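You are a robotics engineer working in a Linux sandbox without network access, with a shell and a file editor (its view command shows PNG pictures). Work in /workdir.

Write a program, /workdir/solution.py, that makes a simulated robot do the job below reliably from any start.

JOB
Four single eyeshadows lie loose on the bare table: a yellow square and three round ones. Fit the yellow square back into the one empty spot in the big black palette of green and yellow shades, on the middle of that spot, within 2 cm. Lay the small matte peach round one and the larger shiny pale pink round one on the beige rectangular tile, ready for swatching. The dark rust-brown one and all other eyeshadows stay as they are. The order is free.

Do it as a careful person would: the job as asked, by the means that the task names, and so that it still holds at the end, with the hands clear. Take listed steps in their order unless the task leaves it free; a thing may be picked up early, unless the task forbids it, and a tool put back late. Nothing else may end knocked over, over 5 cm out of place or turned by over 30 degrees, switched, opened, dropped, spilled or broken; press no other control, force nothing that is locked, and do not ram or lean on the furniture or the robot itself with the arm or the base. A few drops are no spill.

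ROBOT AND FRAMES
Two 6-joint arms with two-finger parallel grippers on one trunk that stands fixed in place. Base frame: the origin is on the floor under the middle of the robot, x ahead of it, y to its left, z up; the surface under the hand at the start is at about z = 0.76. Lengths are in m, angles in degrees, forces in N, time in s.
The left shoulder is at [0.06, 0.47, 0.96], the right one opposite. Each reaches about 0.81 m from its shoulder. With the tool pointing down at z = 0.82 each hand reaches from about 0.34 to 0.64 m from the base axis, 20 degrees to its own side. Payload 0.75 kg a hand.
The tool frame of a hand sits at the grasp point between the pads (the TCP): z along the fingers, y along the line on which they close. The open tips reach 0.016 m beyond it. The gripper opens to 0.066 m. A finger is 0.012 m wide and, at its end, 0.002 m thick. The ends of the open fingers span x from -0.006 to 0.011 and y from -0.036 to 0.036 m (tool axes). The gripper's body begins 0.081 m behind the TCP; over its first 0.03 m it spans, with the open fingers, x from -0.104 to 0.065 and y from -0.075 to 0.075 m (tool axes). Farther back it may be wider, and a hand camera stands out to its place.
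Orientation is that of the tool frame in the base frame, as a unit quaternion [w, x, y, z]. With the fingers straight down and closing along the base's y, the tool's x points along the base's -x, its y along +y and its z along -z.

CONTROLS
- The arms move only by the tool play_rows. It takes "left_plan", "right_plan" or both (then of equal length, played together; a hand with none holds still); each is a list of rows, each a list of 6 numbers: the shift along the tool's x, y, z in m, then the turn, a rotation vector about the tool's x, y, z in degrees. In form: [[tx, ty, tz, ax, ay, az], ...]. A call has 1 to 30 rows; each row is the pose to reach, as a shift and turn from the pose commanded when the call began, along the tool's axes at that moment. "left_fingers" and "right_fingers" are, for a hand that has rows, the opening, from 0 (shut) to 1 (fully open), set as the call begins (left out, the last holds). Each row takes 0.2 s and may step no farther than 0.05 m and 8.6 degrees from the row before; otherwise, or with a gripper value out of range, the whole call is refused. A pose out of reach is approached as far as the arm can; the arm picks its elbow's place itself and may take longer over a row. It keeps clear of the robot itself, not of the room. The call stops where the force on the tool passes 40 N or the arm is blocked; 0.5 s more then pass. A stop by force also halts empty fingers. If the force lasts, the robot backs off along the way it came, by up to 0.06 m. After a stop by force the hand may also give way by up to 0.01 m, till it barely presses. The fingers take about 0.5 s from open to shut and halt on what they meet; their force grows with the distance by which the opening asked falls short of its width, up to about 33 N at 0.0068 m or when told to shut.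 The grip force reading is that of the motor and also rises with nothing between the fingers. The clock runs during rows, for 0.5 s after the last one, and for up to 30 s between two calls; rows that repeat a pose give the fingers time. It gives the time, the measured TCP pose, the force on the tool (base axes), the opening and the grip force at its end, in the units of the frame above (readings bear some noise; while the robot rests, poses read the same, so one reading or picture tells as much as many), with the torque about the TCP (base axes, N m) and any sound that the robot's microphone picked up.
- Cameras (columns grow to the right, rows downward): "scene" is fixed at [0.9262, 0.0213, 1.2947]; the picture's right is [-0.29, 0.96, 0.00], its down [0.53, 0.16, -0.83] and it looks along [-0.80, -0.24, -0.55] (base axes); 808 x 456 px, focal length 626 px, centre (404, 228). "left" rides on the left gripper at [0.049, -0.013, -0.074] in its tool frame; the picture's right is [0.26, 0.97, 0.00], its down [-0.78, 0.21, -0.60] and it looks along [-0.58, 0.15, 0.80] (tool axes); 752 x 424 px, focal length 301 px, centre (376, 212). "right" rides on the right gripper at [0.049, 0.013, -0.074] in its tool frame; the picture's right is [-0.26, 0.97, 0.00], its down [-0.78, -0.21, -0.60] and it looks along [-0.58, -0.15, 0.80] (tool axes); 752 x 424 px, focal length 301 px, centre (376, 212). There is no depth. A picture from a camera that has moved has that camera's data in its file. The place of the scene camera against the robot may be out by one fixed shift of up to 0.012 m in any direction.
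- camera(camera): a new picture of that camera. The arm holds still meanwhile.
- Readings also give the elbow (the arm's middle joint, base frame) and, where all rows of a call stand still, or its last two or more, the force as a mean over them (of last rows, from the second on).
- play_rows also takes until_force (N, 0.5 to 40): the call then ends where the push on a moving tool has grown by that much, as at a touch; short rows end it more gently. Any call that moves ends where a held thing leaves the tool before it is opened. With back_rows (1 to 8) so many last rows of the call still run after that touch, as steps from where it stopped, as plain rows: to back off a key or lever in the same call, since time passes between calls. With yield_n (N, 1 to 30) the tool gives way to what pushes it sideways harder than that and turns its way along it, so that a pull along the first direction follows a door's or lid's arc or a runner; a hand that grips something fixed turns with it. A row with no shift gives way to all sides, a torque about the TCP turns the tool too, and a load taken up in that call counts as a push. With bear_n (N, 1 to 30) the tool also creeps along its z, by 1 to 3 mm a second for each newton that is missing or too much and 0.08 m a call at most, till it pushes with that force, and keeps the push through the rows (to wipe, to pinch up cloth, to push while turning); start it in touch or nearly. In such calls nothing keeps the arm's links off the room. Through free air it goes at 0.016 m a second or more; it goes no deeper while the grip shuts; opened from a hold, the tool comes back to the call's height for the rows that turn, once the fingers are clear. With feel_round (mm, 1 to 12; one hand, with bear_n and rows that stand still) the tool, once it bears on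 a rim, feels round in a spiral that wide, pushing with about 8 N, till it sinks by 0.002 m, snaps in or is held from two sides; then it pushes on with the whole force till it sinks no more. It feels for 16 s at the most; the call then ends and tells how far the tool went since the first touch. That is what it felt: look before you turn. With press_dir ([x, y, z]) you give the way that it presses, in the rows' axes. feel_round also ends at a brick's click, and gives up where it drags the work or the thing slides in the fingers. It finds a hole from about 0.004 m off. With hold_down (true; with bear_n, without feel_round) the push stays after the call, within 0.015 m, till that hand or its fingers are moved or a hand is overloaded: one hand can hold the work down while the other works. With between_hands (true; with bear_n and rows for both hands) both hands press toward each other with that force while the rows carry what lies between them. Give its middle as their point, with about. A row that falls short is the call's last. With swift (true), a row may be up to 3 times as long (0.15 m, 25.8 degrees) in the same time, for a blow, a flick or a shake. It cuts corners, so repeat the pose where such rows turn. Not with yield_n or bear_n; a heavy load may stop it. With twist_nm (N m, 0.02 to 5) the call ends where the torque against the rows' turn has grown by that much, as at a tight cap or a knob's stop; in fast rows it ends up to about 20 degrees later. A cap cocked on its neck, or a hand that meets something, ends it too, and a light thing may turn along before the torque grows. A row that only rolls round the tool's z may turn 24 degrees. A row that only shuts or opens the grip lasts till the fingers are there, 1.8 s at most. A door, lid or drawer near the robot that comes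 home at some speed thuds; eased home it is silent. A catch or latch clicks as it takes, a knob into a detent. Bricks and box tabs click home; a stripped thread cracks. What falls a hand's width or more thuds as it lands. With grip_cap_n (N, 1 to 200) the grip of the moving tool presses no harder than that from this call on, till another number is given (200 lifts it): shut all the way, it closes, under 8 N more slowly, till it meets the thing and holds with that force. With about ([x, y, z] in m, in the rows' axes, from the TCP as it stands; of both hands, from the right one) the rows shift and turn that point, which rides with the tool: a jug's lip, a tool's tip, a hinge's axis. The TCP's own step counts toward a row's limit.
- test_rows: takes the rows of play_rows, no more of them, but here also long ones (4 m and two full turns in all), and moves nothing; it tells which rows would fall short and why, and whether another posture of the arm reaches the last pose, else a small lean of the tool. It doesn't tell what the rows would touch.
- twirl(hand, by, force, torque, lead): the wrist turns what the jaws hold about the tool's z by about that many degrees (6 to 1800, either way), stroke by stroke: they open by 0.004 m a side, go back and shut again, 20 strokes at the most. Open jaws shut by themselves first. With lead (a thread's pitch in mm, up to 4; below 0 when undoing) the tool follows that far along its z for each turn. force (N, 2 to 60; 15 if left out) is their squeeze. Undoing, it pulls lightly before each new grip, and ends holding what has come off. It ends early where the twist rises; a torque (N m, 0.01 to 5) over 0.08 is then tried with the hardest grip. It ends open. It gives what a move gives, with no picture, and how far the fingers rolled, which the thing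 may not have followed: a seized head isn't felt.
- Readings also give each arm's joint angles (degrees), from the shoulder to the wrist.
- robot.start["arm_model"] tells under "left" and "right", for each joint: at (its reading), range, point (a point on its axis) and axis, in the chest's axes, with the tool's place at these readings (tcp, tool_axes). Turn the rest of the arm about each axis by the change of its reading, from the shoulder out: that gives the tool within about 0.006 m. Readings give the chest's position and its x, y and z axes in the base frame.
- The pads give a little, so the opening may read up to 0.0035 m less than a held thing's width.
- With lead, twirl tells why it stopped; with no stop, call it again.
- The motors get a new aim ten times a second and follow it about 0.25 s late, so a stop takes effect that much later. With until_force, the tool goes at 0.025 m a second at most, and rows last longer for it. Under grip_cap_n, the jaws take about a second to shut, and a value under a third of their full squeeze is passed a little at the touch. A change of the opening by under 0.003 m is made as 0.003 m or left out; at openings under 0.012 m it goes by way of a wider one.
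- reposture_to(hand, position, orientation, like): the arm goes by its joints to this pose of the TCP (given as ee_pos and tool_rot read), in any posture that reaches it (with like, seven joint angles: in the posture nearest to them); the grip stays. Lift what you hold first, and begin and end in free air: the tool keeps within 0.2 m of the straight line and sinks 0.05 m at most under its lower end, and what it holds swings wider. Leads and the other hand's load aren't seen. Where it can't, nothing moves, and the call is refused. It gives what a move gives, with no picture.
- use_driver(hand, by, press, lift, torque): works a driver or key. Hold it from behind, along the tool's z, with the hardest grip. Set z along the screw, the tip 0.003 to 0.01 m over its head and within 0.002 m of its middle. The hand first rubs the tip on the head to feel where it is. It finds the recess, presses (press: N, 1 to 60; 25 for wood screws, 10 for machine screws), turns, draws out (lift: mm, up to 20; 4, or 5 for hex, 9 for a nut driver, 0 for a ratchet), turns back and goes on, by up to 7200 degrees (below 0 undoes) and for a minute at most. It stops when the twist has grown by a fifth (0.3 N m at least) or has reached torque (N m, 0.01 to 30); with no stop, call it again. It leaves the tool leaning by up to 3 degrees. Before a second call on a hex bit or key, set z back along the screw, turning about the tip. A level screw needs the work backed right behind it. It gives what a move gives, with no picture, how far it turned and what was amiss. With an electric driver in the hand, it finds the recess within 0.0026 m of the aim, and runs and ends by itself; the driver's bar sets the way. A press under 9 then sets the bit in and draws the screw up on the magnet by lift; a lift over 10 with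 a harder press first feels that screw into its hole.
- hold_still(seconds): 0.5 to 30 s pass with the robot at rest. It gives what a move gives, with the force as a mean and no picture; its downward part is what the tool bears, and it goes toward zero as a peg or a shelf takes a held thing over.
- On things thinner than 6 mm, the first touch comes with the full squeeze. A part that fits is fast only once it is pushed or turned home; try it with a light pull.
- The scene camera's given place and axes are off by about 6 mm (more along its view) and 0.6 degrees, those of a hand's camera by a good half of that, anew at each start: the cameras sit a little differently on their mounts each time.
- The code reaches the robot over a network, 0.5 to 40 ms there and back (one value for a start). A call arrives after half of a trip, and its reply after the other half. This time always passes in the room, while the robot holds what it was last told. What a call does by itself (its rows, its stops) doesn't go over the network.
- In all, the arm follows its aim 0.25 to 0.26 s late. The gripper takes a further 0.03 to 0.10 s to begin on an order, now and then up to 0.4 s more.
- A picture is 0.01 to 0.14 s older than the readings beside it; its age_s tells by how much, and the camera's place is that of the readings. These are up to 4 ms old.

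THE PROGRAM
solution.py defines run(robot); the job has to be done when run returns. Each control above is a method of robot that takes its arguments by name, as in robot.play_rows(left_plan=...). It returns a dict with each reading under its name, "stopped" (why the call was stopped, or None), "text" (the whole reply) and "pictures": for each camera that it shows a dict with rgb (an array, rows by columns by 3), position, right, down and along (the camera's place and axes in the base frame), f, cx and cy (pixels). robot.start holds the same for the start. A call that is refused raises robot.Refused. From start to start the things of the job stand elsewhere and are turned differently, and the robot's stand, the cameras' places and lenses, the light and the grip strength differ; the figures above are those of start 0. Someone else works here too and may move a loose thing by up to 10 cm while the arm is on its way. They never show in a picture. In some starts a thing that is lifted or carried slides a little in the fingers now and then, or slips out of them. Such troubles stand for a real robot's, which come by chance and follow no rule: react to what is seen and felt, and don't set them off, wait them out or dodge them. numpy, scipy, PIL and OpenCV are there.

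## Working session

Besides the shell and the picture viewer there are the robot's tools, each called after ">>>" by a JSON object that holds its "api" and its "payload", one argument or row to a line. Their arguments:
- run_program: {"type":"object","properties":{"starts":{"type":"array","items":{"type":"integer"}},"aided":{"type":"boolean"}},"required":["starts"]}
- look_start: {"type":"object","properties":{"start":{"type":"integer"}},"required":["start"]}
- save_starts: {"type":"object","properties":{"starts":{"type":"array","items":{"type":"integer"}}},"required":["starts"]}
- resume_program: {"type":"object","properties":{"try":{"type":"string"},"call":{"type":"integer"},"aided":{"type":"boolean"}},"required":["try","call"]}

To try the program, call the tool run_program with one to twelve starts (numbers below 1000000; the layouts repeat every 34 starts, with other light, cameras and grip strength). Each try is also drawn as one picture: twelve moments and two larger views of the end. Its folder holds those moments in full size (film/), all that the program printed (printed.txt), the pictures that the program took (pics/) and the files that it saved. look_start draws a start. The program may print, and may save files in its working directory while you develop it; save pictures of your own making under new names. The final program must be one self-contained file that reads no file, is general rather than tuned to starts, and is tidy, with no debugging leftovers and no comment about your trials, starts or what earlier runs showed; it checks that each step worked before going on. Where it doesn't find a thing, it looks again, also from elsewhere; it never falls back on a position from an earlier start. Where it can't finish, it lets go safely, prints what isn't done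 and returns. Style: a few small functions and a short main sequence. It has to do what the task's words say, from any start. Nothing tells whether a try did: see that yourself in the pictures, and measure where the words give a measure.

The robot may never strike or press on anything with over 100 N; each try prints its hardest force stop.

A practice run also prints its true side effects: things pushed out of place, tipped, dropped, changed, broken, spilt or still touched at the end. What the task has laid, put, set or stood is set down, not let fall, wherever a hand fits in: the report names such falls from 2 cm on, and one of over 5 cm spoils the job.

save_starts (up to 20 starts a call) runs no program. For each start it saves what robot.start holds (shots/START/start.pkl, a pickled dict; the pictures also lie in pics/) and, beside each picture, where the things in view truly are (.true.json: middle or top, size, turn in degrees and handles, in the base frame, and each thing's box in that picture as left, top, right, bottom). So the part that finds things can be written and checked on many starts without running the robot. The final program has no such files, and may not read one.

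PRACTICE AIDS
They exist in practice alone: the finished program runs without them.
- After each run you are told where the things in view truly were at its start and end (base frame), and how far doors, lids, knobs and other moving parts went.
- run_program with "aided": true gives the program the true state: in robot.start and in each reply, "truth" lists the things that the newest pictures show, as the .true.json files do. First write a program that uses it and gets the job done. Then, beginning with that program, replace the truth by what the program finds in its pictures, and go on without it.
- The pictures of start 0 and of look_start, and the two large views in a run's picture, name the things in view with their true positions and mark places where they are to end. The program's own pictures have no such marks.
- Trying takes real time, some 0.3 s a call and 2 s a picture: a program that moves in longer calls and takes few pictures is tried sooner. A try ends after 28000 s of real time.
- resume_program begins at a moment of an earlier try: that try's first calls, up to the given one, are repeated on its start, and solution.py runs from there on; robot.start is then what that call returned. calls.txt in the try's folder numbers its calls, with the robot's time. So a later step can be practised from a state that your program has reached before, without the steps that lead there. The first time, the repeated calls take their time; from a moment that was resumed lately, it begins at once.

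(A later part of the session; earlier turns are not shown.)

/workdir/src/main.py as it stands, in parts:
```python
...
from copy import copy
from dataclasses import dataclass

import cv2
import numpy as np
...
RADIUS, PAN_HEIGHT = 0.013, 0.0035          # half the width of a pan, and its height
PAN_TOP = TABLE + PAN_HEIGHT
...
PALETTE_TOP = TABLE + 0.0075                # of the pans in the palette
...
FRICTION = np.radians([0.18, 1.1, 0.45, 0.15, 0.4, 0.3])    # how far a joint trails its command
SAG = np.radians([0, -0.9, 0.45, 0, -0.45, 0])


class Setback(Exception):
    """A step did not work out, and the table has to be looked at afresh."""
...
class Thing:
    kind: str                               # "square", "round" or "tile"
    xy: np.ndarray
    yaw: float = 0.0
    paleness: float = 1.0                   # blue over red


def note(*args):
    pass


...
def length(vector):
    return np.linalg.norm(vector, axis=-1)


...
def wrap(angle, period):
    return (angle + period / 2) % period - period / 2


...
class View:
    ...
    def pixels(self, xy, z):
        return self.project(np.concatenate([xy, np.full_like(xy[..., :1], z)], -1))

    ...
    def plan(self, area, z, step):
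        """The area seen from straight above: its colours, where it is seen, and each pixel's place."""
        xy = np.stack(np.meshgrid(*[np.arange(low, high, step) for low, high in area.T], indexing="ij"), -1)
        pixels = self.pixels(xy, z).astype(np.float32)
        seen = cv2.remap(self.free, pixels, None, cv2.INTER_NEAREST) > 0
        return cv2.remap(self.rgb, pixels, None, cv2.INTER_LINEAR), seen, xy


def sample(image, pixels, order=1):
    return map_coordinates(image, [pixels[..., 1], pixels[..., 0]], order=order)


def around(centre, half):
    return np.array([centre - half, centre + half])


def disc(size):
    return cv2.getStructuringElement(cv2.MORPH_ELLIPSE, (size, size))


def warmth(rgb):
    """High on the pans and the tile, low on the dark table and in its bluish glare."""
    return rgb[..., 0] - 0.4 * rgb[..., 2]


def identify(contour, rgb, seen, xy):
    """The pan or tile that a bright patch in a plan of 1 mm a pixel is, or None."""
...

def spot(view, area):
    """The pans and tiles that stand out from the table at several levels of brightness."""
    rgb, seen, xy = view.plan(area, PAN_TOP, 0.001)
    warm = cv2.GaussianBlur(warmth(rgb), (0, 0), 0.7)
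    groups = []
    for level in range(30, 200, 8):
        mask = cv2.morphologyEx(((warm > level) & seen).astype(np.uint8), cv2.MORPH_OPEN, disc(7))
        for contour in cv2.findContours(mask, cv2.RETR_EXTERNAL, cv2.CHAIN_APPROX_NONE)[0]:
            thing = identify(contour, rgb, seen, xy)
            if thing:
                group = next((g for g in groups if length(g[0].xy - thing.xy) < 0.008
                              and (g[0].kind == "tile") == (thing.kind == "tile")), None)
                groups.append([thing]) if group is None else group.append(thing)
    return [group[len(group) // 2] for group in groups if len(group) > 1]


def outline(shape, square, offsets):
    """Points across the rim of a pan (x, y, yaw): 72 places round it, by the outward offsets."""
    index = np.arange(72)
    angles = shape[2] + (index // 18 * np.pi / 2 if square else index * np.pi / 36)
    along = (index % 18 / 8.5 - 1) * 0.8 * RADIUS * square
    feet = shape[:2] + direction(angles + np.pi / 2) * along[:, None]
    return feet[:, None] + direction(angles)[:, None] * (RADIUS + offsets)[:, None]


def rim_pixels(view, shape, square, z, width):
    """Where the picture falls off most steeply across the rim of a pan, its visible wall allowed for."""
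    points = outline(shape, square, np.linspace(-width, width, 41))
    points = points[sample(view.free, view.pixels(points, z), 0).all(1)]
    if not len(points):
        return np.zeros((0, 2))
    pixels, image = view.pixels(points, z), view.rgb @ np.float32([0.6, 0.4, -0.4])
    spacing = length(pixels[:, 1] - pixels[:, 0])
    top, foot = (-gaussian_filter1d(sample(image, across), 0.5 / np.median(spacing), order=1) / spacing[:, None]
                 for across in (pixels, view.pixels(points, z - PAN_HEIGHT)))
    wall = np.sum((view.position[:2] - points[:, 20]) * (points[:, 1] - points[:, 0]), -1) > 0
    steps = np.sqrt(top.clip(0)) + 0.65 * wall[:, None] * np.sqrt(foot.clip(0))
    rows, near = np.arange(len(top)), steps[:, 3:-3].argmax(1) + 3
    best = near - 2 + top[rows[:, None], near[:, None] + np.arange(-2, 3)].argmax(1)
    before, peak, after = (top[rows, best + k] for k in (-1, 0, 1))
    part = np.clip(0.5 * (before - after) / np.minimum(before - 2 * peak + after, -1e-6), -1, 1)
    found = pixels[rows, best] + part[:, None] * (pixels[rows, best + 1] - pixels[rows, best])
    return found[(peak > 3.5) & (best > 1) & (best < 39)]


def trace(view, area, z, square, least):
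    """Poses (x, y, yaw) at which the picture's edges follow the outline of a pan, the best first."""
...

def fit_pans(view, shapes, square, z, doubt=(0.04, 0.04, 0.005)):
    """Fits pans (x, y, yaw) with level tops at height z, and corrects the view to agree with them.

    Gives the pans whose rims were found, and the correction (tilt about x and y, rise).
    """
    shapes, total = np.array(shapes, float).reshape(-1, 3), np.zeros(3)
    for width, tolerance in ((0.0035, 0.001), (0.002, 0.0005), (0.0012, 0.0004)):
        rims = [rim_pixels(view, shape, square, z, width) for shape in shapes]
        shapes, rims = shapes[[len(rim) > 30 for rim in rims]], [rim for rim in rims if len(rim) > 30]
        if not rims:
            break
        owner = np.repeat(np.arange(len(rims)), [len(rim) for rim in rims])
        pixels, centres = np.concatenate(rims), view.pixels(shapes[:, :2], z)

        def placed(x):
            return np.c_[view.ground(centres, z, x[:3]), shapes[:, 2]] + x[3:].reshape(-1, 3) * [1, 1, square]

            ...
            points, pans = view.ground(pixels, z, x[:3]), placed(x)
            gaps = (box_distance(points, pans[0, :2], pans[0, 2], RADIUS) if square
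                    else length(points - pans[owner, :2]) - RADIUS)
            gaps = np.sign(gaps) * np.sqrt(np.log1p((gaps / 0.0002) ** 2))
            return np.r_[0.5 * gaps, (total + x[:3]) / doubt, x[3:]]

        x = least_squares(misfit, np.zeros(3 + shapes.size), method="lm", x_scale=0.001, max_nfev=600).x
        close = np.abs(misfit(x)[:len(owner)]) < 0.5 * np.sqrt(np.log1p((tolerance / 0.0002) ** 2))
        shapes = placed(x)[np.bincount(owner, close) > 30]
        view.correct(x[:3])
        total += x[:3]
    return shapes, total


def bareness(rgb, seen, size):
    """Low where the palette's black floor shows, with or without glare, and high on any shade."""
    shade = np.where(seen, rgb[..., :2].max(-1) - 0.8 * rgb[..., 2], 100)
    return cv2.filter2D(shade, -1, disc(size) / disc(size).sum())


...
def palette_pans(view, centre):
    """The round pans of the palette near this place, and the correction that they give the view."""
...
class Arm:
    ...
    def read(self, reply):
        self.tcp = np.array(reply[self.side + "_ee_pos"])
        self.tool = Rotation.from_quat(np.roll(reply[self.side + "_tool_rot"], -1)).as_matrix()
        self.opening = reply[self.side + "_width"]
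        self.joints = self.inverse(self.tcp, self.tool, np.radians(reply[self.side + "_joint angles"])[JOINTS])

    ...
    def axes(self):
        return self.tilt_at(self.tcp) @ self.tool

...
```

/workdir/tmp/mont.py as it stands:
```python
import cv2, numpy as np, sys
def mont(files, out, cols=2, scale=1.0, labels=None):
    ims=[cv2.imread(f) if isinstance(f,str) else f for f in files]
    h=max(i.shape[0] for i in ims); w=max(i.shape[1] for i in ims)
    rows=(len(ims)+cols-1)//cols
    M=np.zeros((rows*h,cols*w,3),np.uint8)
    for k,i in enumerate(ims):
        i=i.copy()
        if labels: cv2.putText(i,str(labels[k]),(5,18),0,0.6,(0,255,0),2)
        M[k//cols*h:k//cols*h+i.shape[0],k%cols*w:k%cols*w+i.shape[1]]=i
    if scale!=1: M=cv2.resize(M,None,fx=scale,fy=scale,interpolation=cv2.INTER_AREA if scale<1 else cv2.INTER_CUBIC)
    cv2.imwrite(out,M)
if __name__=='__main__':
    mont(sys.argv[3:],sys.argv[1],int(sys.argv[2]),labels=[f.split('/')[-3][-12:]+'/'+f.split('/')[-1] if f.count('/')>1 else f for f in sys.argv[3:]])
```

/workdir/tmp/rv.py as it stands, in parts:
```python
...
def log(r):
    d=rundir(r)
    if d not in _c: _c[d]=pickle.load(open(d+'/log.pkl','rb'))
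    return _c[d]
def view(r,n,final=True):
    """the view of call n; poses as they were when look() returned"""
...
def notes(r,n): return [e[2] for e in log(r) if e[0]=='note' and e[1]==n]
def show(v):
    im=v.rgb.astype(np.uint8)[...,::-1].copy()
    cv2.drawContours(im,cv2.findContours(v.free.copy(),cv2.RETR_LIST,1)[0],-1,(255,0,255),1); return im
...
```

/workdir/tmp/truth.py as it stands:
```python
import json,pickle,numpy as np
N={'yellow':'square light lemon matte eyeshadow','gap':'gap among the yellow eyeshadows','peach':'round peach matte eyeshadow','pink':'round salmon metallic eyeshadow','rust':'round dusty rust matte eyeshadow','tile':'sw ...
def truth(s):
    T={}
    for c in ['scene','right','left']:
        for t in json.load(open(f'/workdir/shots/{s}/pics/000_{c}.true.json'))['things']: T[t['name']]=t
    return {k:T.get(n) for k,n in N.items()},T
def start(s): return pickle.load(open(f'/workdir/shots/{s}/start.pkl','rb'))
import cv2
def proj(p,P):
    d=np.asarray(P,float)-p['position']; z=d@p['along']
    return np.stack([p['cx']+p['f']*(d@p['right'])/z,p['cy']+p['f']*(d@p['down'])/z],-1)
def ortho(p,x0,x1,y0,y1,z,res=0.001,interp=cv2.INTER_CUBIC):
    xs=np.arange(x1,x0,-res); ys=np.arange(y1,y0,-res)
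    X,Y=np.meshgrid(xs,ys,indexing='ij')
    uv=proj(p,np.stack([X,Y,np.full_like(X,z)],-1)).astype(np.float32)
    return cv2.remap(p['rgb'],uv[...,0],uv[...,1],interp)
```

View /workdir/runs/008_start5/film.png

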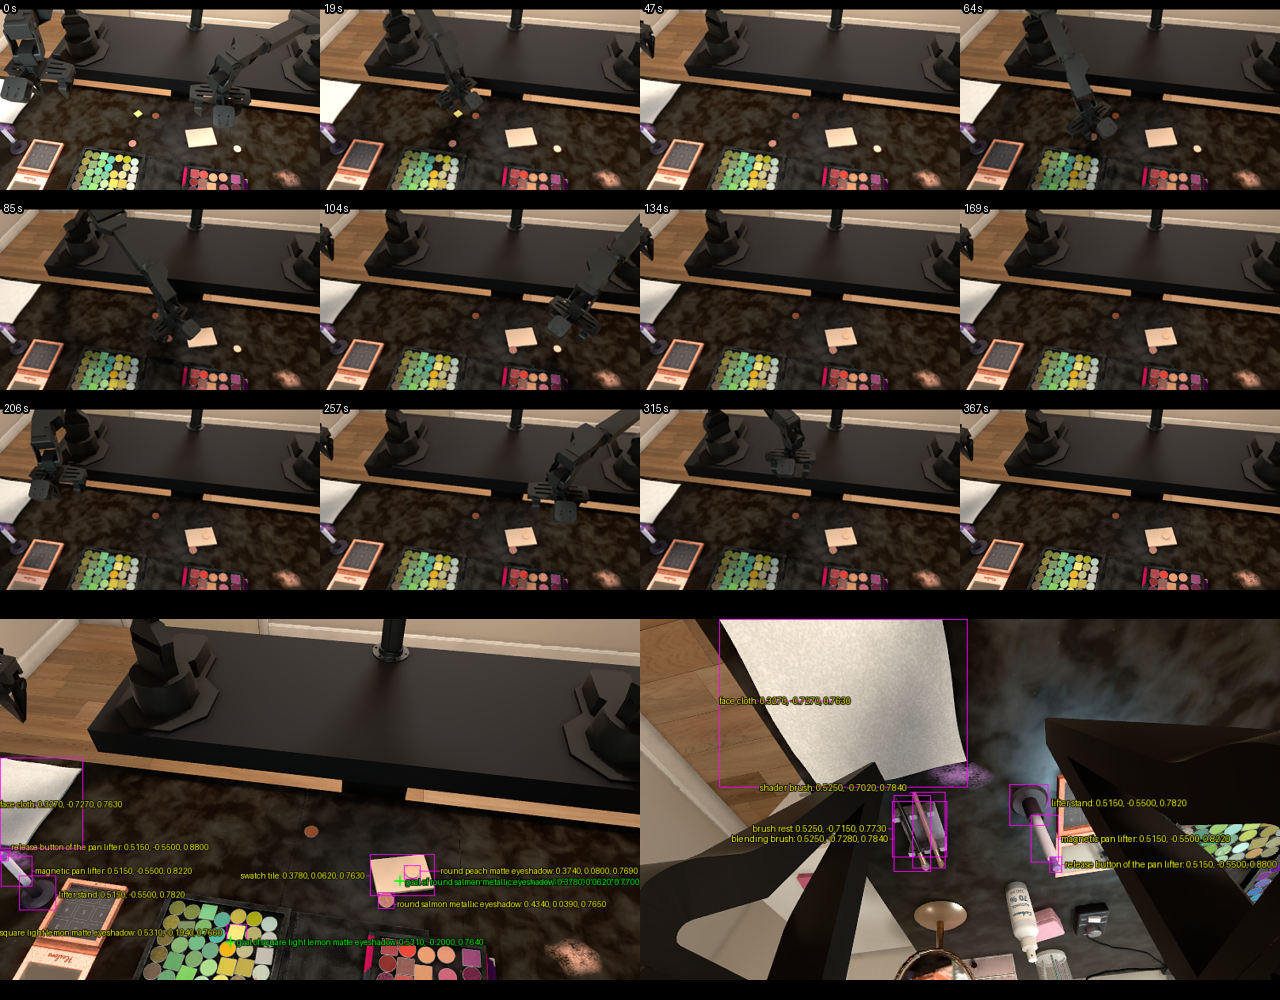

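```bash
cd /workdir && awk '($1>=19 && $1<=74) || /truth  lemon/' runs/008_start11/log.txt | grep -v " look \| trace \|survey\|recognise" | cut -c1-165 | head -130; python tmp/rv.py 008_start11 27 65 71 24
```

```text
           truth  lemon matte [0.38, -0.438, 0.762] -56.0
           truth  lemon matte [0.428, -0.393, 0.762] -54.0
 19   27.2 move right [ 0.4308 -0.3914  0.772 ] [33.1488  0.    ] err [-1.5861  1.0054 -1.6881] w 0.0420 F [-0.9, -1.9, 6.3]
 20   27.2 measure [ 0.4308 -0.3914  0.5786] [[ 0.4304 -0.3919  0.5775]] [0.0019 0.0049 0.0003]
 21   28.8 move right [ 0.4304 -0.3919  0.759 ] [33.1488  0.    ] err [-0.1688 -0.2117  1.3144] w 0.0420 F [2.1, 0.9, 11.6]
 22   28.8 measure [ 0.4304 -0.3919  0.5775] [[ 0.4307 -0.3919  0.5778]] [-0.0099 -0.0023  0.0002]
 22   28.8 under 0.4835 -0.0316 0.7605
           truth  lemon matte [0.426, -0.389, 0.762] -54.0
 23   31.8 fingers right 0 0.0250 F [3.0, 4.8, 12.4]
           truth  lemon matte [0.425, -0.39, 0.787] -54.0
 24   32.9 move right [ 0.428  -0.3882  0.786 ] [33.1488  0.    ] err [-0.6981 -0.2958  0.1281] w 0.0250 F [-1.1, 0.7, -10.5]
           truth  lemon matte [0.436, -0.311, 0.791] -73.0
 25   34.5 move right [ 0.44  -0.31   0.786] [15.0744  0.    ] err [-1.8174 -0.3781  1.6973] w 0.0250 F [-13.8, -5.8, 3.9]
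           truth  lemon matte [0.53, -0.296, 0.788] -91.0
 26   36.0 move right [ 0.5333 -0.2951  0.786 ] [-3.  0.] err [-0.4712 -1.9525 -1.2025] w 0.0250 F [-18.2, -6.4, 1.8]
 27   36.0 sight 8 7 [-0.0031  0.0054  0.0009] [-0.0006  0.0004] [0.0001 0.0001]
 27   36.0 square 0 [] [-0.003  -0.0093  0.0008]
 27   36.0 square 0.0040 [] [0. 0. 0.]
 27   36.0 square -0.0040 [] [0. 0. 0.]
 27   36.0 square 0.0080 [] [0. 0. 0.]
 27   36.0 square -0.0080 [] [0. 0. 0.]
 27   36.0 SETBACK the square is not to be seen
           truth  lemon matte [0.529, -0.297, 0.783] -91.0
 28   37.2 move right [ 0.5323 -0.2967  0.786 ] [-3.  0.] err [-1.302  -0.3391 -5.0477] w 0.0250 F [20.7, 8.0, -5.9]
           truth  lemon matte [0.419, -0.3, 0.788] -62.0
 29   39.4 move right [ 0.42  -0.3    0.786] [25.2647  0.    ] err [ 0.6781  0.9826 -0.0472] w 0.0250 F [15.3, 6.3, -7.2]
 30   39.4 aside [ 0.42 -0.3 ] 0.0000
           truth  lemon matte [0.417, -0.301, 0.762] -62.0
 31   41.5 move right [ 0.42  -0.3    0.759] [25.2647  0.    ] err [-1.2334 -0.0977  0.6521] w 0.0250 F [-10.6, -3.4, 5.8]
           truth  lemon matte [0.419, -0.3, 0.762] -62.0
 32   42.5 move right [ 0.42  -0.3    0.757] [25.2647  0.    ] err [1.0469 0.9756 2.5525] w 0.0250 F [-6.0, -3.0, 7.7]
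 33   44.2 fingers right 0.0330 0.0330 F [-10.8, -4.2, 5.4]
 34   45.3 move right [ 0.4209 -0.2986  0.8   ] [25.2647  0.    ] err [0.1824 1.1407 2.552 ] w 0.0330 F [0.1, -0.9, -9.3]
 35   46.2 move right [ 0.4211 -0.2975  0.82  ] [25.2647  0.    ] err [-0.2689 -0.293   1.652 ] w 0.0330 F [0.3, -0.3, -10.6]
 36   49.2 move right [ 0.32 -0.62  0.98] [0. 0.] err [-2.0363  0.8852 -1.6471] w 0.0660 F [-9.8, 8.2, -5.5]
 38   52.7 move right [ 0.4046 -0.3027  0.83  ] [28.0379  0.    ] err [ 1.6987  1.9934 -0.1472] w 0.0660 F [-11.5, -5.9, 3.6]
 40   54.0 move right [ 0.4213 -0.2983  0.79  ] [25.486  0.   ] err [2.8573 2.55   0.0345] w 0.0460 F [-10.0, -4.6, 4.2]
 41   54.0 measure [ 0.4213 -0.2983  0.4448] [[ 0.4214 -0.2984  0.4445]] [-0.0032 -0.0065  0.0001]
 42   55.2 move right [ 0.4214 -0.2984  0.772 ] [25.4683  0.    ] err [0.8306 1.5379 0.248 ] w 0.0420 F [2.4, 2.3, 6.0]
 43   55.2 measure [ 0.4214 -0.2984  0.4445] [[ 0.4216 -0.2986  0.4431]] [ 0.0037 -0.0006  0.0008]
 44   57.0 move right [ 0.4216 -0.2986  0.759 ] [25.4683  0.    ] err [ 0.27   -1.1858  1.5175] w 0.0418 F [4.4, 1.4, 10.0]
 45   57.0 measure [ 0.4216 -0.2986  0.4431] [[ 0.4215 -0.2988  0.4421]] [-0.0032 -0.0003 -0.0002]
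 45   57.0 under 0.1067 1.0164 0.7603
           truth  lemon matte [0.418, -0.297, 0.762] -62.0
 46   60.3 fingers right 0 0.0250 F [-2.7, 3.0, 8.6]
           truth  lemon matte [0.416, -0.299, 0.788] -62.0
 47   61.4 move right [ 0.4199 -0.2955  0.786 ] [25.4683  0.    ] err [-1.5484 -1.8764 -0.1595] w 0.0250 F [-0.2, -0.6, -9.1]
 48   63.5 STOP stopped in row 4 (right hand): the held thing left the tool; the commanded pose is now the measured one clock: 63.5 | left_ee_pos: [0.3185, 0.6205, 0
           truth  lemon matte [0.443, -0.298, 0.762] -69.0
 48   63.5 SETBACK stopped in row 4 (right hand): the held thing left the tool; the commanded pose is now the measured one
 49   64.9 move right [ 0.4794 -0.2973  0.82  ] [-3.  0.] err [-0.7083 -0.2806  1.997 ] w 0.0423 F [-1.1, 0.7, -8.6]
 50   68.0 move right [ 0.32 -0.62  0.98] [0. 0.] err [-2.1714  0.4836  0.4989] w 0.0660 F [2.2, 0.6, -8.7]
 52   71.5 move right [ 0.4284 -0.3013  0.83  ] [20.801  0.   ] err [0.198  1.7435 1.2986] w 0.0660 F [-12.3, -6.1, 3.2]
 54   72.9 move right [ 0.4459 -0.2977  0.79  ] [18.4949  0.    ] err [ 0.4136 -0.1491  1.3165] w 0.0469 F [-14.4, -4.4, 2.2]
 55   72.9 measure [ 0.4459 -0.2977  0.3228] [[ 0.4461 -0.2971  0.3211]] [0.0027 0.0008 0.0002]
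 56   74.0 move right [ 0.4461 -0.2971  0.772 ] [18.3958  0.    ] err [1.6057 0.7226 3.5763] w 0.0419 F [2.5, 0.9, 4.7]
 57   74.0 measure [ 0.4461 -0.2971  0.3211] [[ 0.4459 -0.2973  0.3212]] [ 0.0028  0.0004 -0.0003]
 58   76.1 move right [ 0.4459 -0.2973  0.759 ] [18.3958  0.    ] err [-1.61   -1.0097  1.0265] w 0.0417 F [-6.5, -3.5, 11.9]
 59   76.1 measure [ 0.4459 -0.2973  0.3212] [[ 0.446  -0.2977  0.3191]] [-0.0055 -0.0072  0.0005]
 59   76.1 under 1.7946 0.0549 0.7605
           truth  lemon matte [0.442, -0.293, 0.762] -69.0
 60   78.9 fingers right 0 0.0250 F [-13.9, -2.7, 9.2]
           truth  lemon matte [0.44, -0.295, 0.785] -69.0
 61   80.0 move right [ 0.4432 -0.2927  0.786 ] [18.3958  0.    ] err [-1.8266 -2.0043 -2.2045] w 0.0250 F [-1.0, -0.2, -9.5]
           truth  lemon matte [0.531, -0.296, 0.79] -91.0
 62   81.7 move right [ 0.5333 -0.2951  0.786 ] [-3.  0.] err [-0.3699 -1.0211  0.5973] w 0.0250 F [-18.3, -5.6, 2.2]
 63   81.7 sight 8 7 [-0.003   0.0023  0.0005] [-0.0006  0.0002] [0.0001 0.0001]
 63   81.7 square 0 [[ 0.5341 -0.296  -0.0505]] [ 0.0005 -0.0194  0.0006]
 63   81.7 held [ 1.7206 -0.0671  2.8913] off [ 0.7571 -0.8867] 0.1083 free 0.7363 h 18.9909
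           truth  lemon matte [0.53, -0.294, 0.776] -90.0
 64   83.5 move right [ 0.5316 -0.2951  0.7751] [-2.9744  0.    ] err [-0.2061  0.9043 -1.4096] w 0.0250 F [3.9, 1.2, 6.2]
 65   83.5 sight 8 7 [-0.0005 -0.0009  0.0004] [-0.0001  0.0002] [0.0001 0.0001]
 65   83.5 square 0 [] [-0.02   -0.0656  0.0012]
 65   83.5 square 0.0040 [] [-0.0186 -0.0196  0.0005]
 65   83.5 square -0.0040 [] [0. 0. 0.]
 65   83.5 square 0.0080 [] [0. 0. 0.]
 65   83.5 square -0.0080 [] [0. 0. 0.]
 65   83.5 SETBACK the square is not to be seen
 66   85.5 STOP stopped in row 2 (right hand): the held thing left the tool; the commanded pose is now the measured one clock: 85.5 | left_ee_pos: [0.3183, 0.6206, 0
           truth  lemon matte [0.533, -0.296, 0.766] -91.0
 67   86.7 move right [ 0.53   -0.2949  0.82  ] [-2.9744  0.    ] err [-0.8     0.     -2.9012] w 0.0425 F [-0.4, 1.3, -9.5]
 68   89.8 move right [ 0.32 -0.62  0.98] [0. 0.] err [-3.4206  3.4212 -0.0989] w 0.0660 F [3.5, 0.3, -8.7]
 70   93.7 move right [ 0.5233 -0.2951  0.8075] [-3.  0.] err [ 3.7204 -1.1896 -2.702 ] w 0.0660 F [-17.9, -7.2, 0.9]
 71   93.7 sight 13 12 [-0.0026  0.0034 -0.0003] [-0.      0.0002] [0.0001 0.0001]
 71   93.7 candidate [ 0.5328 -0.2961  1.4661] 254.83008 254.84375 162.01367
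 71   93.7 square 0 [[ 0.5347 -0.2964  1.5128]] [-0.017  -0.0198  0.0019]
 71   93.7 seated [ 1.2896 -1.1995] 89.6746 0.0423 0.0261
 72   95.5 move right [ 0.5233 -0.2951  0.8075] [-3.  0.] err [ 0.0981 -0.4195 -4.3026] w 0.0660 F [16.2, 5.4, -6.9]
 73   95.5 sight 12 12 [-0.0003  0.0005  0.0001] [-0.0003  0.0004] [0. 0.]
 73   95.5 candidate [ 0.5328 -0.2956  1.4661] 254.87695 254.8125 147.10156
 73   95.5 square 0 [[ 0.5349 -0.2964  1.5112]] [-0.0144 -0.0219  0.0023]
 73   95.5 seated [ 1.5074 -1.2505] 89.5875 -0.3633 0.0262
 74   99.7 move right [ 0.32 -0.62  0.98] [0. 0.] err [-0.9547  2.41    0.4679] w 0.0660 F [2.7, -0.6, -8.9]Traceback (most recent call last):
  File "/workdir/tmp/rv.py", line 32, in <module>
    else: ims.append(show(view(r,int(x)))); lab.append(f'{r} {x}')
                          ~~~~^^^^^^^^^^
  File "/workdir/tmp/rv.py", line 16, in view
    e=next(e for e in L if e[0]=='camera' and e[1]==n); cam=e[2]['camera']
StopIteration
```

```bash
cd /workdir && python - <<'E'
import sys; sys.path[:0]=['/workdir/tmp','/workdir/src']
from rv import *
ims=[];lab=[]
for n in (27,63,65,71):
    im=show(view('008_start11',n))[20:260,220:560]
    ims.append(cv2.resize(im,None,fx=2.2,fy=2.2,interpolation=cv2.INTER_CUBIC)); lab.append(n)
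mont(ims,'tmp/a.png',2,labels=lab)
E
```

```text
(no output)
```

View /workdir/tmp/a.png

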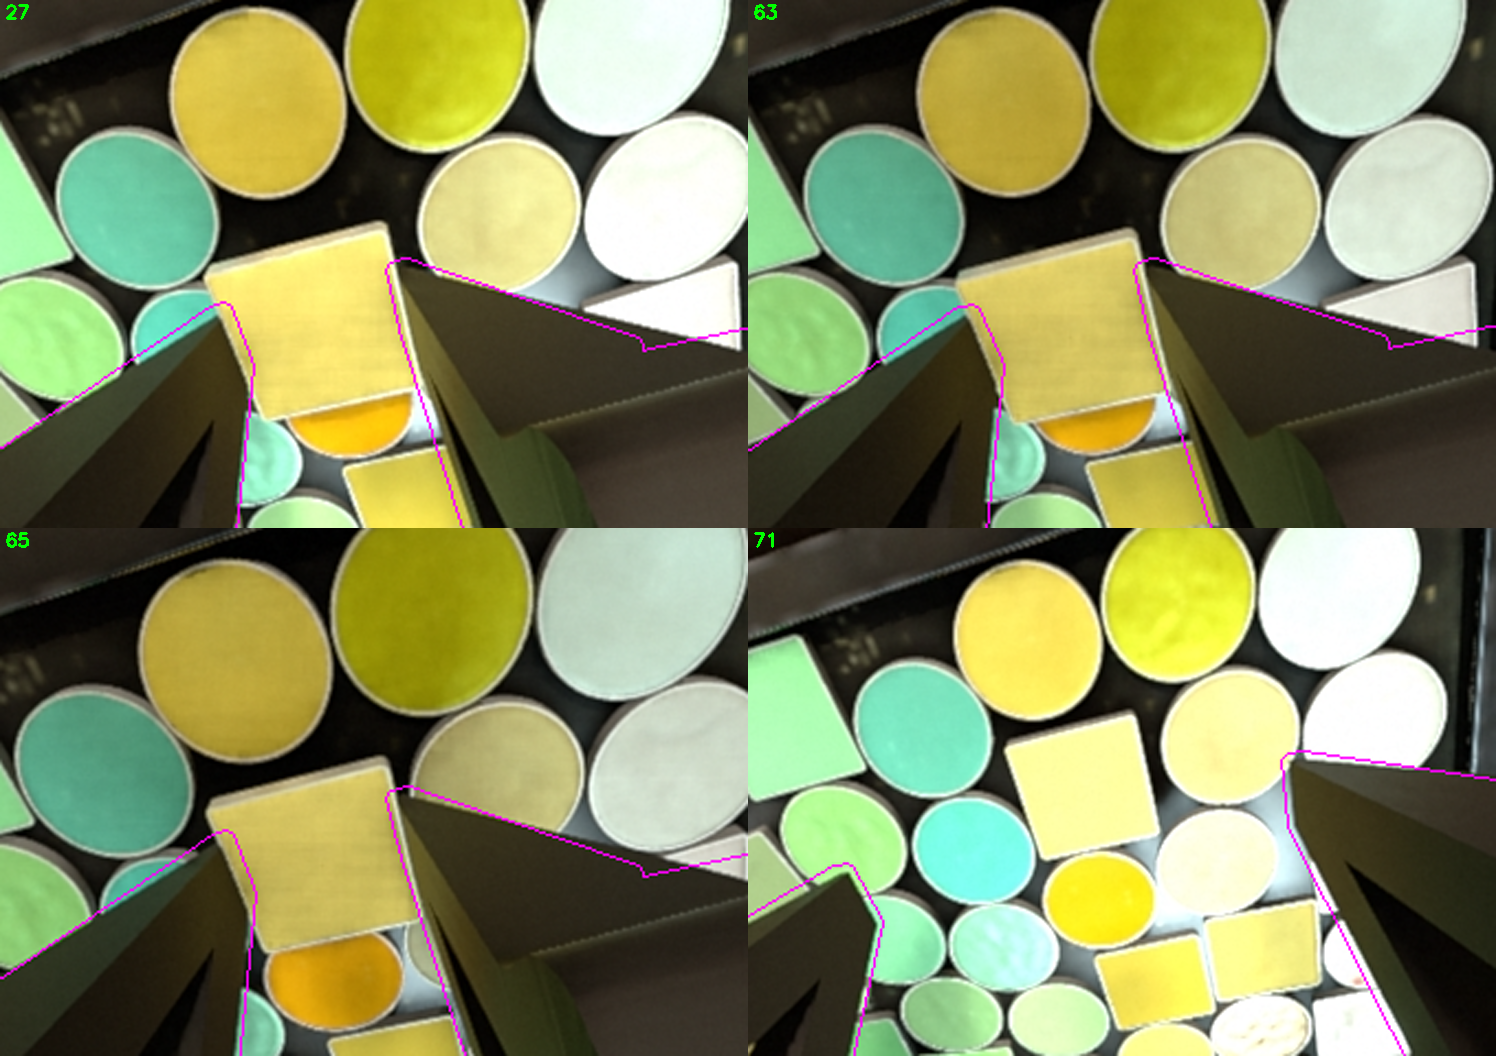

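```bash
cd /workdir && python - <<'E'
import sys; sys.path[:0]=['/workdir/tmp','/workdir/src']
from truth import *
a,T=truth(0)
for k,t in T.items():
    if 'eyeshadow' not in k or 'gap' in k: print(k,{x:y for x,y in t.items() if x not in('name','box')})
E
grep -h " held " runs/00[78]*/log.txt | cut -c1-140 | head -60
```

```text
gap among the yellow eyeshadows {'top': [0.531, -0.3, 0.764], 'size': [0.03, 0.027], 'yaw': -90.0}
swatch tile {'centre': [0.406, -0.273, 0.763], 'size': [0.07, 0.1, 0.007], 'yaw': 152.0, 'tilt': 0, 'foot_top_z': [0.76, 0.767]}
 20   26.6 held [1.7222 0.1899 3.1446] off [-0.0424 -0.189 ] -0.0202 free 1.6532 h 18.6870
 22   28.2 held [1.4609 0.039  3.4495] off [-0.3183 -0.46  ] 0.1873 free 1.4356 h 3.7228
 20   28.7 held [ 1.1811 -0.1694  2.9147] off [-1.968  -1.8878] -0.1100 free -0.5362 h 14.0853
 22   30.2 held [ 1.2246 -0.1429  3.0437] off [-1.4066  0.5202] 0.0419 free 0.2369 h 3.7249
 24   31.4 held [ 1.132  -0.1043  3.0853] off [-0.173  0.275] 0.0684 free 1.4455 h 2.6151
 19   27.3 held [ 0.5258 -0.0527  3.2935] off [-2.8026  0.0669] 0.4006 free -1.1990 h 13.9586
 21   28.6 held [ 0.3246 -0.2263  3.5054] off [-2.3807  1.7159] 0.2628 free -0.8931 h 3.3245
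 23   29.9 held [ 0.116  -0.2464  3.496 ] off [-0.8936 -0.1838] -0.0969 free 0.6950 h 2.1087
 25   31.1 held [0.1993 0.0841 3.4217] off [-0.4302  1.0792] 0.0804 free 0.8378 h 1.5514
 27   32.3 held [0.4161 0.0547 3.5246] off [-0.3072 -0.2717] -0.3808 free 1.2701 h 1.5193
 19   26.8 held [-1.3379 -0.1037  3.0614] off [-2.9846 -0.6762] 0.6601 free -1.4589 h 17.5919
 21   28.5 held [-1.766  -0.1438  3.2612] off [0.1943 0.5361] 0.1195 free 1.2460 h 7.7935
 23   29.9 held [-1.8111  0.0796  3.4533] off [0.3389 0.79  ] 0.0720 free 0.9885 h 3.3332
 25   31.2 held [-1.5892  0.2168  3.6581] off [-1.2438  0.0054] 0.1230 free 0.2627 h 2.8431
 27   32.4 held [-1.5811 -0.0306  3.5158] off [-0.8392  0.1666] -0.0649 free 0.6572 h 1.5458
 29   33.6 held [-1.4145  0.0808  3.5527] off [-0.9946 -0.0061] -0.0858 free 0.5008 h 2.2962
 31   34.9 held [-2.0368  0.0377  3.6126] off [0.5341 0.4986] -0.0577 free 0.9235 h 2.6451
 20   28.5 held [1.3106 0.0875 3.0627] off [-1.9499 -1.2877] -0.6194 free -0.4805 h 14.8766
 22   29.9 held [1.0844 0.1292 3.016 ] off [-0.2383 -0.7703] 0.1988 free 1.2967 h 5.2030
 24   31.1 held [ 0.8646 -0.0718  2.9432] off [-0.3504  0.0621] -0.2331 free 1.2384 h 1.4442
 48   63.5 STOP stopped in row 4 (right hand): the held thing left the tool; the commanded pose is now the measured one clock: 63.5 | left_e
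 48   63.5 SETBACK stopped in row 4 (right hand): the held thing left the tool; the commanded pose is now the measured one
 63   81.7 held [ 1.7206 -0.0671  2.8913] off [ 0.7571 -0.8867] 0.1083 free 0.7363 h 18.9909
 66   85.5 STOP stopped in row 2 (right hand): the held thing left the tool; the commanded pose is now the measured one clock: 85.5 | left_e
 19   26.5 held [-2.1641 -0.1078  3.6242] off [-5.3246  1.2529] 0.0771 free -3.6960 h 17.8403
 21   28.0 held [-2.1132 -0.0599  3.7572] off [1.9102 0.2444] 0.3077 free -0.3847 h 6.6773
 23   29.2 held [-2.7656 -0.2288  3.7526] off [-0.3878 -0.1815] -0.1202 free 1.1757 h 1.4266
 28   41.4 held [-0.8032 -0.1052  2.7669] off [-2.1471  0.6115] 0.5298 free -0.3557 h 18.4576
 30   43.0 held [-1.086  -0.3237  2.7928] off [1.2915 2.357 ] -0.3558 free -0.4836 h 7.5848
 32   44.4 held [-1.1338 -0.2862  2.9176] off [0.2227 0.7288] 0.2917 free 1.3444 h 2.0531
 27   43.1 held [ 0.8338 -0.3384  2.6681] off [-2.1006  0.4236] -0.4493 free -0.4028 h 16.8698
 29   44.8 held [ 0.6795 -0.3725  2.9332] off [2.4519 0.302 ] 0.1034 free -0.6262 h 7.2215
 31   46.2 held [ 0.4513 -0.4977  2.9835] off [-0.0432  0.4545] -0.1711 free 1.6209 h 1.6685
 20   29.8 held [ 0.9536 -0.0419  2.6502] off [-1.8314 -0.1826] -0.1620 free -0.2176 h 17.4041
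 22   31.4 held [ 0.5583 -0.043   3.1339] off [-1.1341  1.2198] 0.1710 free 0.4277 h 4.7581
 24   32.6 held [ 0.4794 -0.037   3.1558] off [-0.9099 -0.2506] 0.3645 free 0.7342 h 0.5785
 26   33.8 held [ 0.5232 -0.2437  3.2391] off [-0.4264  0.2879] -0.6493 free 1.1266 h 0.6220
 28   35.0 held [0.8137 0.1086 3.2562] off [-1.688  -0.4274] 0.3176 free -0.0371 h 1.2484
 30   36.2 held [ 0.8281 -0.2257  3.3315] off [-0.9301  0.0466] -0.0376 free 0.6772 h 2.1810
 32   37.4 held [ 0.567  -0.226   3.1133] off [0.6589 0.9027] -0.1717 free 0.5925 h 2.5357
 34   38.7 held [ 0.6768 -0.28    3.2968] off [-0.1613  0.4197] 0.2415 free 1.4434 h 2.2868
 54   67.5 STOP stopped in row 8 (right hand): the held thing left the tool; the commanded pose is now the measured one clock: 67.5 | left_e
 54   67.5 SETBACK stopped in row 8 (right hand): the held thing left the tool; the commanded pose is now the measured one
 71   91.9 STOP stopped in row 4 (right hand): the held thing left the tool; the commanded pose is now the measured one clock: 91.9 | left_e
 71   91.9 SETBACK stopped in row 4 (right hand): the held thing left the tool; the commanded pose is now the measured one
```

```bash
cd /workdir && cp src/main.py src/main_v1.py && python - <<'E'
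s=open('src/main.py').read()
def rep(a,b,n=1):
    global s
    assert s.count(a)==n,(a,s.count(a))
    s=s.replace(a,b)
def between(a,b,new):
    global s
    i=s.index(a); j=s.index(b,i)
    s=s[:i]+new+s[j:]

rep('''    paleness: float = 1.0                   # blue over red
''','''    paleness: float = 1.0                   # blue over red
    z: float = PAN_TOP
''')
between('def spot(view, area):','def outline(','''def spot(view, area):
    """The pans and tiles that stand out from the table at several levels of brightness."""
    rgb, seen, xy = view.plan(area, PAN_TOP, 0.001)
    warm = cv2.GaussianBlur(warmth(rgb), (0, 0), 0.7)
    groups = []
    for level, size in product(range(30, 200, 8), (7, 35)):
        mask = cv2.morphologyEx(((warm > level) & seen).astype(np.uint8), cv2.MORPH_OPEN, disc(size))
        for contour in cv2.findContours(mask, cv2.RETR_EXTERNAL, cv2.CHAIN_APPROX_NONE)[0]:
            thing = identify(contour, rgb, seen, xy)
            if thing:
                group = next((g for g in groups if length(g[0].xy - thing.xy) < 0.008
                              and (g[0].kind == "tile") == (thing.kind == "tile")), None)
                groups.append([thing]) if group is None else group.append(thing)
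    return [group[len(group) // 2] for group in groups if len(group) > 1]


''')
rep('from dataclasses import dataclass\n','from dataclasses import dataclass\nfrom itertools import product\n')
rep('''    pixels, image = view.pixels(points, z), view.rgb @ np.float32([0.6, 0.4, -0.4])
    spacing = length(pixels[:, 1] - pixels[:, 0])
    top, foot = (-gaussian_filter1d(sample(image, across), 0.5 / np.median(spacing), order=1) / spacing[:, None]
                 for across in (pixels, view.pixels(points, z - PAN_HEIGHT)))
''','''    pixels, warm = view.pixels(points, z), view.rgb @ np.float32([0.6, 0.4, -0.4])
    spacing = length(pixels[:, 1] - pixels[:, 0])

    def fall(image, across):
        return -gaussian_filter1d(sample(image, across), 0.5 / np.median(spacing), order=1) / spacing[:, None]

    top, blue, foot = fall(warm, pixels), fall(view.rgb[..., 2], pixels), fall(warm, view.pixels(points, z - PAN_HEIGHT))
    top = np.where((top.max(1) > 0.35 * blue.max(1))[:, None], top, blue)
''')
rep('len(rim) > 30','len(rim) > 24',2)
rep('np.bincount(owner, close) > 30','np.bincount(owner, close) > 24')
rep('def fit_pans(view, shapes, square, z, doubt=(0.04, 0.04, 0.005)):','def fit_pans(view, shapes, square, z, doubt=ARM_DOUBT):')
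rep('''SAG = np.radians([0, -0.9, 0.45, 0, -0.45, 0])
''','''SAG = np.radians([0, -0.9, 0.45, 0, -0.45, 0])
ARM_DOUBT, PAN_DOUBT = (0.04, 0.04, 0.005), (0.12, 0.12, 0.003)     # in tilt about x and y, and in height
''')
rep('''def bareness(rgb, seen, size):''','''def fit_near(view, top, square, least, doubt):
    """The pose of the pan whose top is about here, and the correction that makes it level at this height."""
    traced = trace(view, around(top[:2], 0.032), top[2], square, least)
    fitted, correction = fit_pans(view, traced[length(traced[:, :2] - top[:2]) < 0.012][:1], square, top[2], doubt)
    note("fit", top, fitted, correction)
    if not len(fitted):
        raise Setback("the pan is not where it was")
    return fitted[0], correction


def locate(view, top, square):
    """The middle of a pan's top, its yaw and its tilt, however it lies or is held near this place."""
    probe = copy(view)
    probe.pivot = top
    pose, correction = fit_near(probe, top, square, 0.3, PAN_DOUBT)
    top = view.position + view.axes @ probe.axes.T @ (np.r_[pose[:2], top[2]] - probe.position)
    return top, pose[2], length(correction[:2])


def colour_at(view, xy, z):
    return np.median(view.plan(around(xy, 0.007), z, 0.001)[0], (0, 1))


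def bareness(rgb, seen, size):''')
open('src/main.py','w').write(s)
E
cat > tmp/t7.py <<'E'
import sys; sys.path[:0]=['/workdir/tmp','/workdir/src']
from rv import *
import time
for d in sorted(glob.glob('/workdir/runs/00[78]*')):
    L=log(d); ns=sorted({e[1] for e in L if e[0]=='note' and e[2][0]=='square'})
    for n in ns:
        N=notes(d,n); v=view(d,n)
        sg=[q for q in N if q[0]=='sight'][0]
        pans,corr=palette_pans(v,np.array(v.pivot[:2])+([0,0] if not any(q[0]=='candidate' for q in N) else [0.01,0])); v.position[:2]+=sg[4]
        held=not any(q[0]=='candidate' for q in N)
        old=[q for q in N if q[0] in('held','seated')]
        c=v.pivot+[*sg[4],0.0035] if held else np.r_[[q for q in N if q[0]=='candidate'][0][1][:2],PALETTE_TOP+0.002]
        t=time.time()
        try: top,yaw,tilt=locate(v,c,True); r=(1e3*(top-c)+[0,0,3.5 if held else 2],round(np.degrees(wrap(yaw,np.pi/2)),1),round(tilt,3))
        except Setback: r=None
        print(d[-7:],n,'held' if held else 'seat',len(pans),sg[1],r,'old',(old[0][1] if held else old[0][3]) if old else None,[round(np.degrees(wrap(q[2][0,2],np.pi/2)),1) for q in N if q[0]=='square' and len(q[2])])
E
python tmp/t7.py | sed 's/np.float64//g;s/array//g' | cut -c1-150
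```

```text
_start0 20 held 7 8 (([1.7171, 0.2147, 3.1743]), (3.9), (0.019)) old [1.7222 0.1899 3.1446] [(4.0)]
_start0 22 held 7 8 (([1.3669, 0.0965, 3.6523]), (4.2), (0.016)) old [1.4609 0.039  3.4495] [(4.2)]
_start0 26 seat 12 12 (([ 1.4684, -0.0672, -0.7729]), (3.9), (0.012)) old -0.5805907863053461 [(3.9)]
_start1 20 held 6 6 (([ 1.2022, -0.1738,  2.9731]), (4.8), (0.018)) old [ 1.1811 -0.1694  2.9147] [(4.9)]
_start1 22 held 7 7 (([ 1.2975, -0.102 ,  3.0089]), (5.1), (0.013)) old [ 1.2246 -0.1429  3.0437] [(5.0)]
_start1 24 held 7 7 (([ 1.2026, -0.1091,  3.0452]), (5.0), (0.007)) old [ 1.132  -0.1043  3.0853] [(5.1)]
_start1 28 seat 13 13 (([ 1.9839,  0.0371, -1.0185]), (4.7), (0.015)) old -0.8328270308524122 [(4.7)]
_start3 19 held 6 6 (([ 0.5036, -0.0288,  3.4432]), (-3.7), (0.021)) old [ 0.5258 -0.0527  3.2935] [(-3.6)]
_start3 21 held 7 7 (([ 0.2991, -0.2723,  3.5788]), (-4.0), (0.016)) old [ 0.3246 -0.2263  3.5054] [(-3.7)]
_start3 23 held 7 7 (([ 0.1144, -0.2159,  3.579 ]), (-4.0), (0.013)) old [ 0.116  -0.2464  3.496 ] [(-4.1)]
_start3 25 held 7 7 (([0.2583, 0.0738, 3.3827]), (-4.0), (0.006)) old [0.1993 0.0841 3.4217] [(-3.9)]
_start3 27 held 7 7 (([0.4671, 0.0777, 3.5119]), (-4.3), (0.012)) old [0.4161 0.0547 3.5246] [(-4.4)]
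_start3 31 seat 12 12 (([ 1.863 , -0.2672, -1.3093]), (-4.1), (0.02)) old -1.0286229200676678 [(-4.0)]
_start7 19 held 7 7 (([-1.3158, -0.0601,  3.183 ]), (0.9), (0.011)) old [-1.3379 -0.1037  3.0614] [(0.7)]
_start7 21 held 7 7 (([-1.7336, -0.1189,  3.3307]), (0.2), (0.008)) old [-1.766  -0.1438  3.2612] [(0.1)]
_start7 23 held 7 7 (([-1.7799,  0.1191,  3.504 ]), (0.2), (0.006)) old [-1.8111  0.0796  3.4533] [(0.1)]
_start7 25 held 7 7 (([-1.5994,  0.2848,  3.8074]), (0.4), (0.023)) old [-1.5892  0.2168  3.6581] [(0.1)]
_start7 27 held 7 7 (([-1.5106, -0.0125,  3.4981]), (-0.1), (0.008)) old [-1.5811 -0.0306  3.5158] [(-0.1)]
_start7 29 held 7 7 (([-1.4349,  0.1461,  3.7002]), (0.2), (0.022)) old [-1.4145  0.0808  3.5527] [(-0.1)]
_start7 31 held 7 7 (([-2.0209,  0.0789,  3.7098]), (0.1), (0.008)) old [-2.0368  0.0377  3.6126] [(-0.1)]
_start7 35 seat 12 12 (([ 1.8362, -0.0375, -1.2766]), (-0.6), (0.016)) old -1.085159154135651 [(-0.6)]
_start1 20 held 6 6 (([1.3453, 0.0924, 3.0807]), (4.3), (0.024)) old [1.3106 0.0875 3.0627] [(4.4)]
_start1 22 held 7 7 (([1.1334, 0.1425, 3.012 ]), (5.1), (0.014)) old [1.0844 0.1292 3.016 ] [(5.2)]
_start1 24 held 7 7 (([ 0.9352, -0.0508,  2.894 ]), (4.7), (0.019)) old [ 0.8646 -0.0718  2.9432] [(4.8)]
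_start1 28 seat 13 13 (([ 1.8977,  0.1515, -1.0396]), (4.5), (0.019)) old -0.851591596293555 [(4.5)]
start11 27 held 8 8 (([0.921 , 0.0306, 2.7308]), (-3.5), (0.013)) old None []
start11 63 held 8 8 (([1.6844, 0.01  , 3.1178]), (-2.7), (0.012)) old [ 1.7206 -0.0671  2.8913] [(-2.9)]
start11 65 held 7 8 (([ 1.5888, -0.1876,  3.2659]), (-2.6), (0.009)) old None []
start11 71 seat 13 13 (([ 1.7947, -0.2214,  0.0362]), (-3.3), (0.029)) old 0.042349527660467956 [(-3.3)]
start11 73 seat 12 12 (([ 2.0421, -0.7724, -0.4366]), (-3.4), (0.027)) old -0.36331120515820103 [(-3.4)]
start12 19 held 7 7 (([-2.1681, -0.0754,  3.7414]), (2.1), (0.021)) old [-2.1641 -0.1078  3.6242] [(2.1)]
start12 21 held 7 7 (([-2.0684, -0.0532,  3.7723]), (2.3), (0.004)) old [-2.1132 -0.0599  3.7572] [(2.3)]
start12 23 held 8 7 (([-2.688 , -0.2231,  3.6763]), (1.8), (0.01)) old [-2.7656 -0.2288  3.7526] [(1.9)]
start12 27 seat 12 13 (([ 2.6491, -0.1068, -1.1777]), (1.6), (0.025)) old -0.9822064194022762 [(1.7)]
start14 28 held 7 7 (([-0.8255, -0.0708,  2.8586]), (2.7), (0.019)) old [-0.8032 -0.1052  2.7669] [(2.5)]
start14 30 held 7 6 (([-1.0474, -0.3278,  2.7545]), (1.7), (0.005)) old [-1.086  -0.3237  2.7928] [(1.6)]
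start14 32 held 7 7 (([-1.1269, -0.2574,  2.9445]), (2.5), (0.014)) old [-1.1338 -0.2862  2.9176] [(2.3)]
start14 36 seat 12 12 (([ 1.801 , -0.0781, -1.1232]), (1.9), (0.012)) old -0.8426041892143354 [(2.0)]
start22 27 held 8 8 (([ 0.8746, -0.3494,  2.6218]), (-6.5), (0.013)) old [ 0.8338 -0.3384  2.6681] [(-6.4)]
start22 29 held 8 7 (([ 0.7561, -0.4358,  2.8099]), (-6.2), (0.014)) old [ 0.6795 -0.3725  2.9332] [(-5.9)]
start22 31 held 7 8 (([ 0.5174, -0.5442,  2.884 ]), (-6.4), (0.014)) old [ 0.4513 -0.4977  2.9835] [(-6.2)]
start22 35 seat 12 12 (([ 1.119 , -1.9639, -0.8011]), (-5.0), (0.011)) old -0.7033491219813337 [(-6.4)]
_start5 20 held 6 6 (([ 0.9832, -0.0222,  2.6971]), (-3.2), (0.022)) old [ 0.9536 -0.0419  2.6502] [(-3.2)]
_start5 22 held 7 7 (([ 0.6209, -0.0164,  3.1079]), (-2.8), (0.018)) old [ 0.5583 -0.043   3.1339] [(-2.8)]
_start5 24 held 7 7 (([ 0.457 , -0.0561,  3.2034]), (-2.8), (0.017)) old [ 0.4794 -0.037   3.1558] [(-2.6)]
_start5 26 held 7 7 (([ 0.5073, -0.1896,  3.3355]), (-3.4), (0.017)) old [ 0.5232 -0.2437  3.2391] [(-3.6)]
_start5 28 held 7 7 (([0.7634, 0.141 , 3.372 ]), (-2.6), (0.021)) old [0.8137 0.1086 3.2562] [(-2.7)]
_start5 30 held 7 7 (([ 0.8297, -0.1821,  3.4182]), (-2.9), (0.015)) old [ 0.8281 -0.2257  3.3315] [(-3.0)]
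_start5 32 held 7 7 (([ 0.627 , -0.2167,  3.0777]), (-3.3), (0.011)) old [ 0.567  -0.226   3.1133] [(-3.2)]
_start5 34 held 7 7 (([ 0.7413, -0.2978,  3.2415]), (-3.0), (0.018)) old [ 0.6768 -0.28    3.2968] [(-2.8)]
_start5 38 seat 12 12 (([ 1.5641, -0.0672, -1.2334]), (-2.8), (0.022)) old -0.9906862912439918 [(-2.7)]
```

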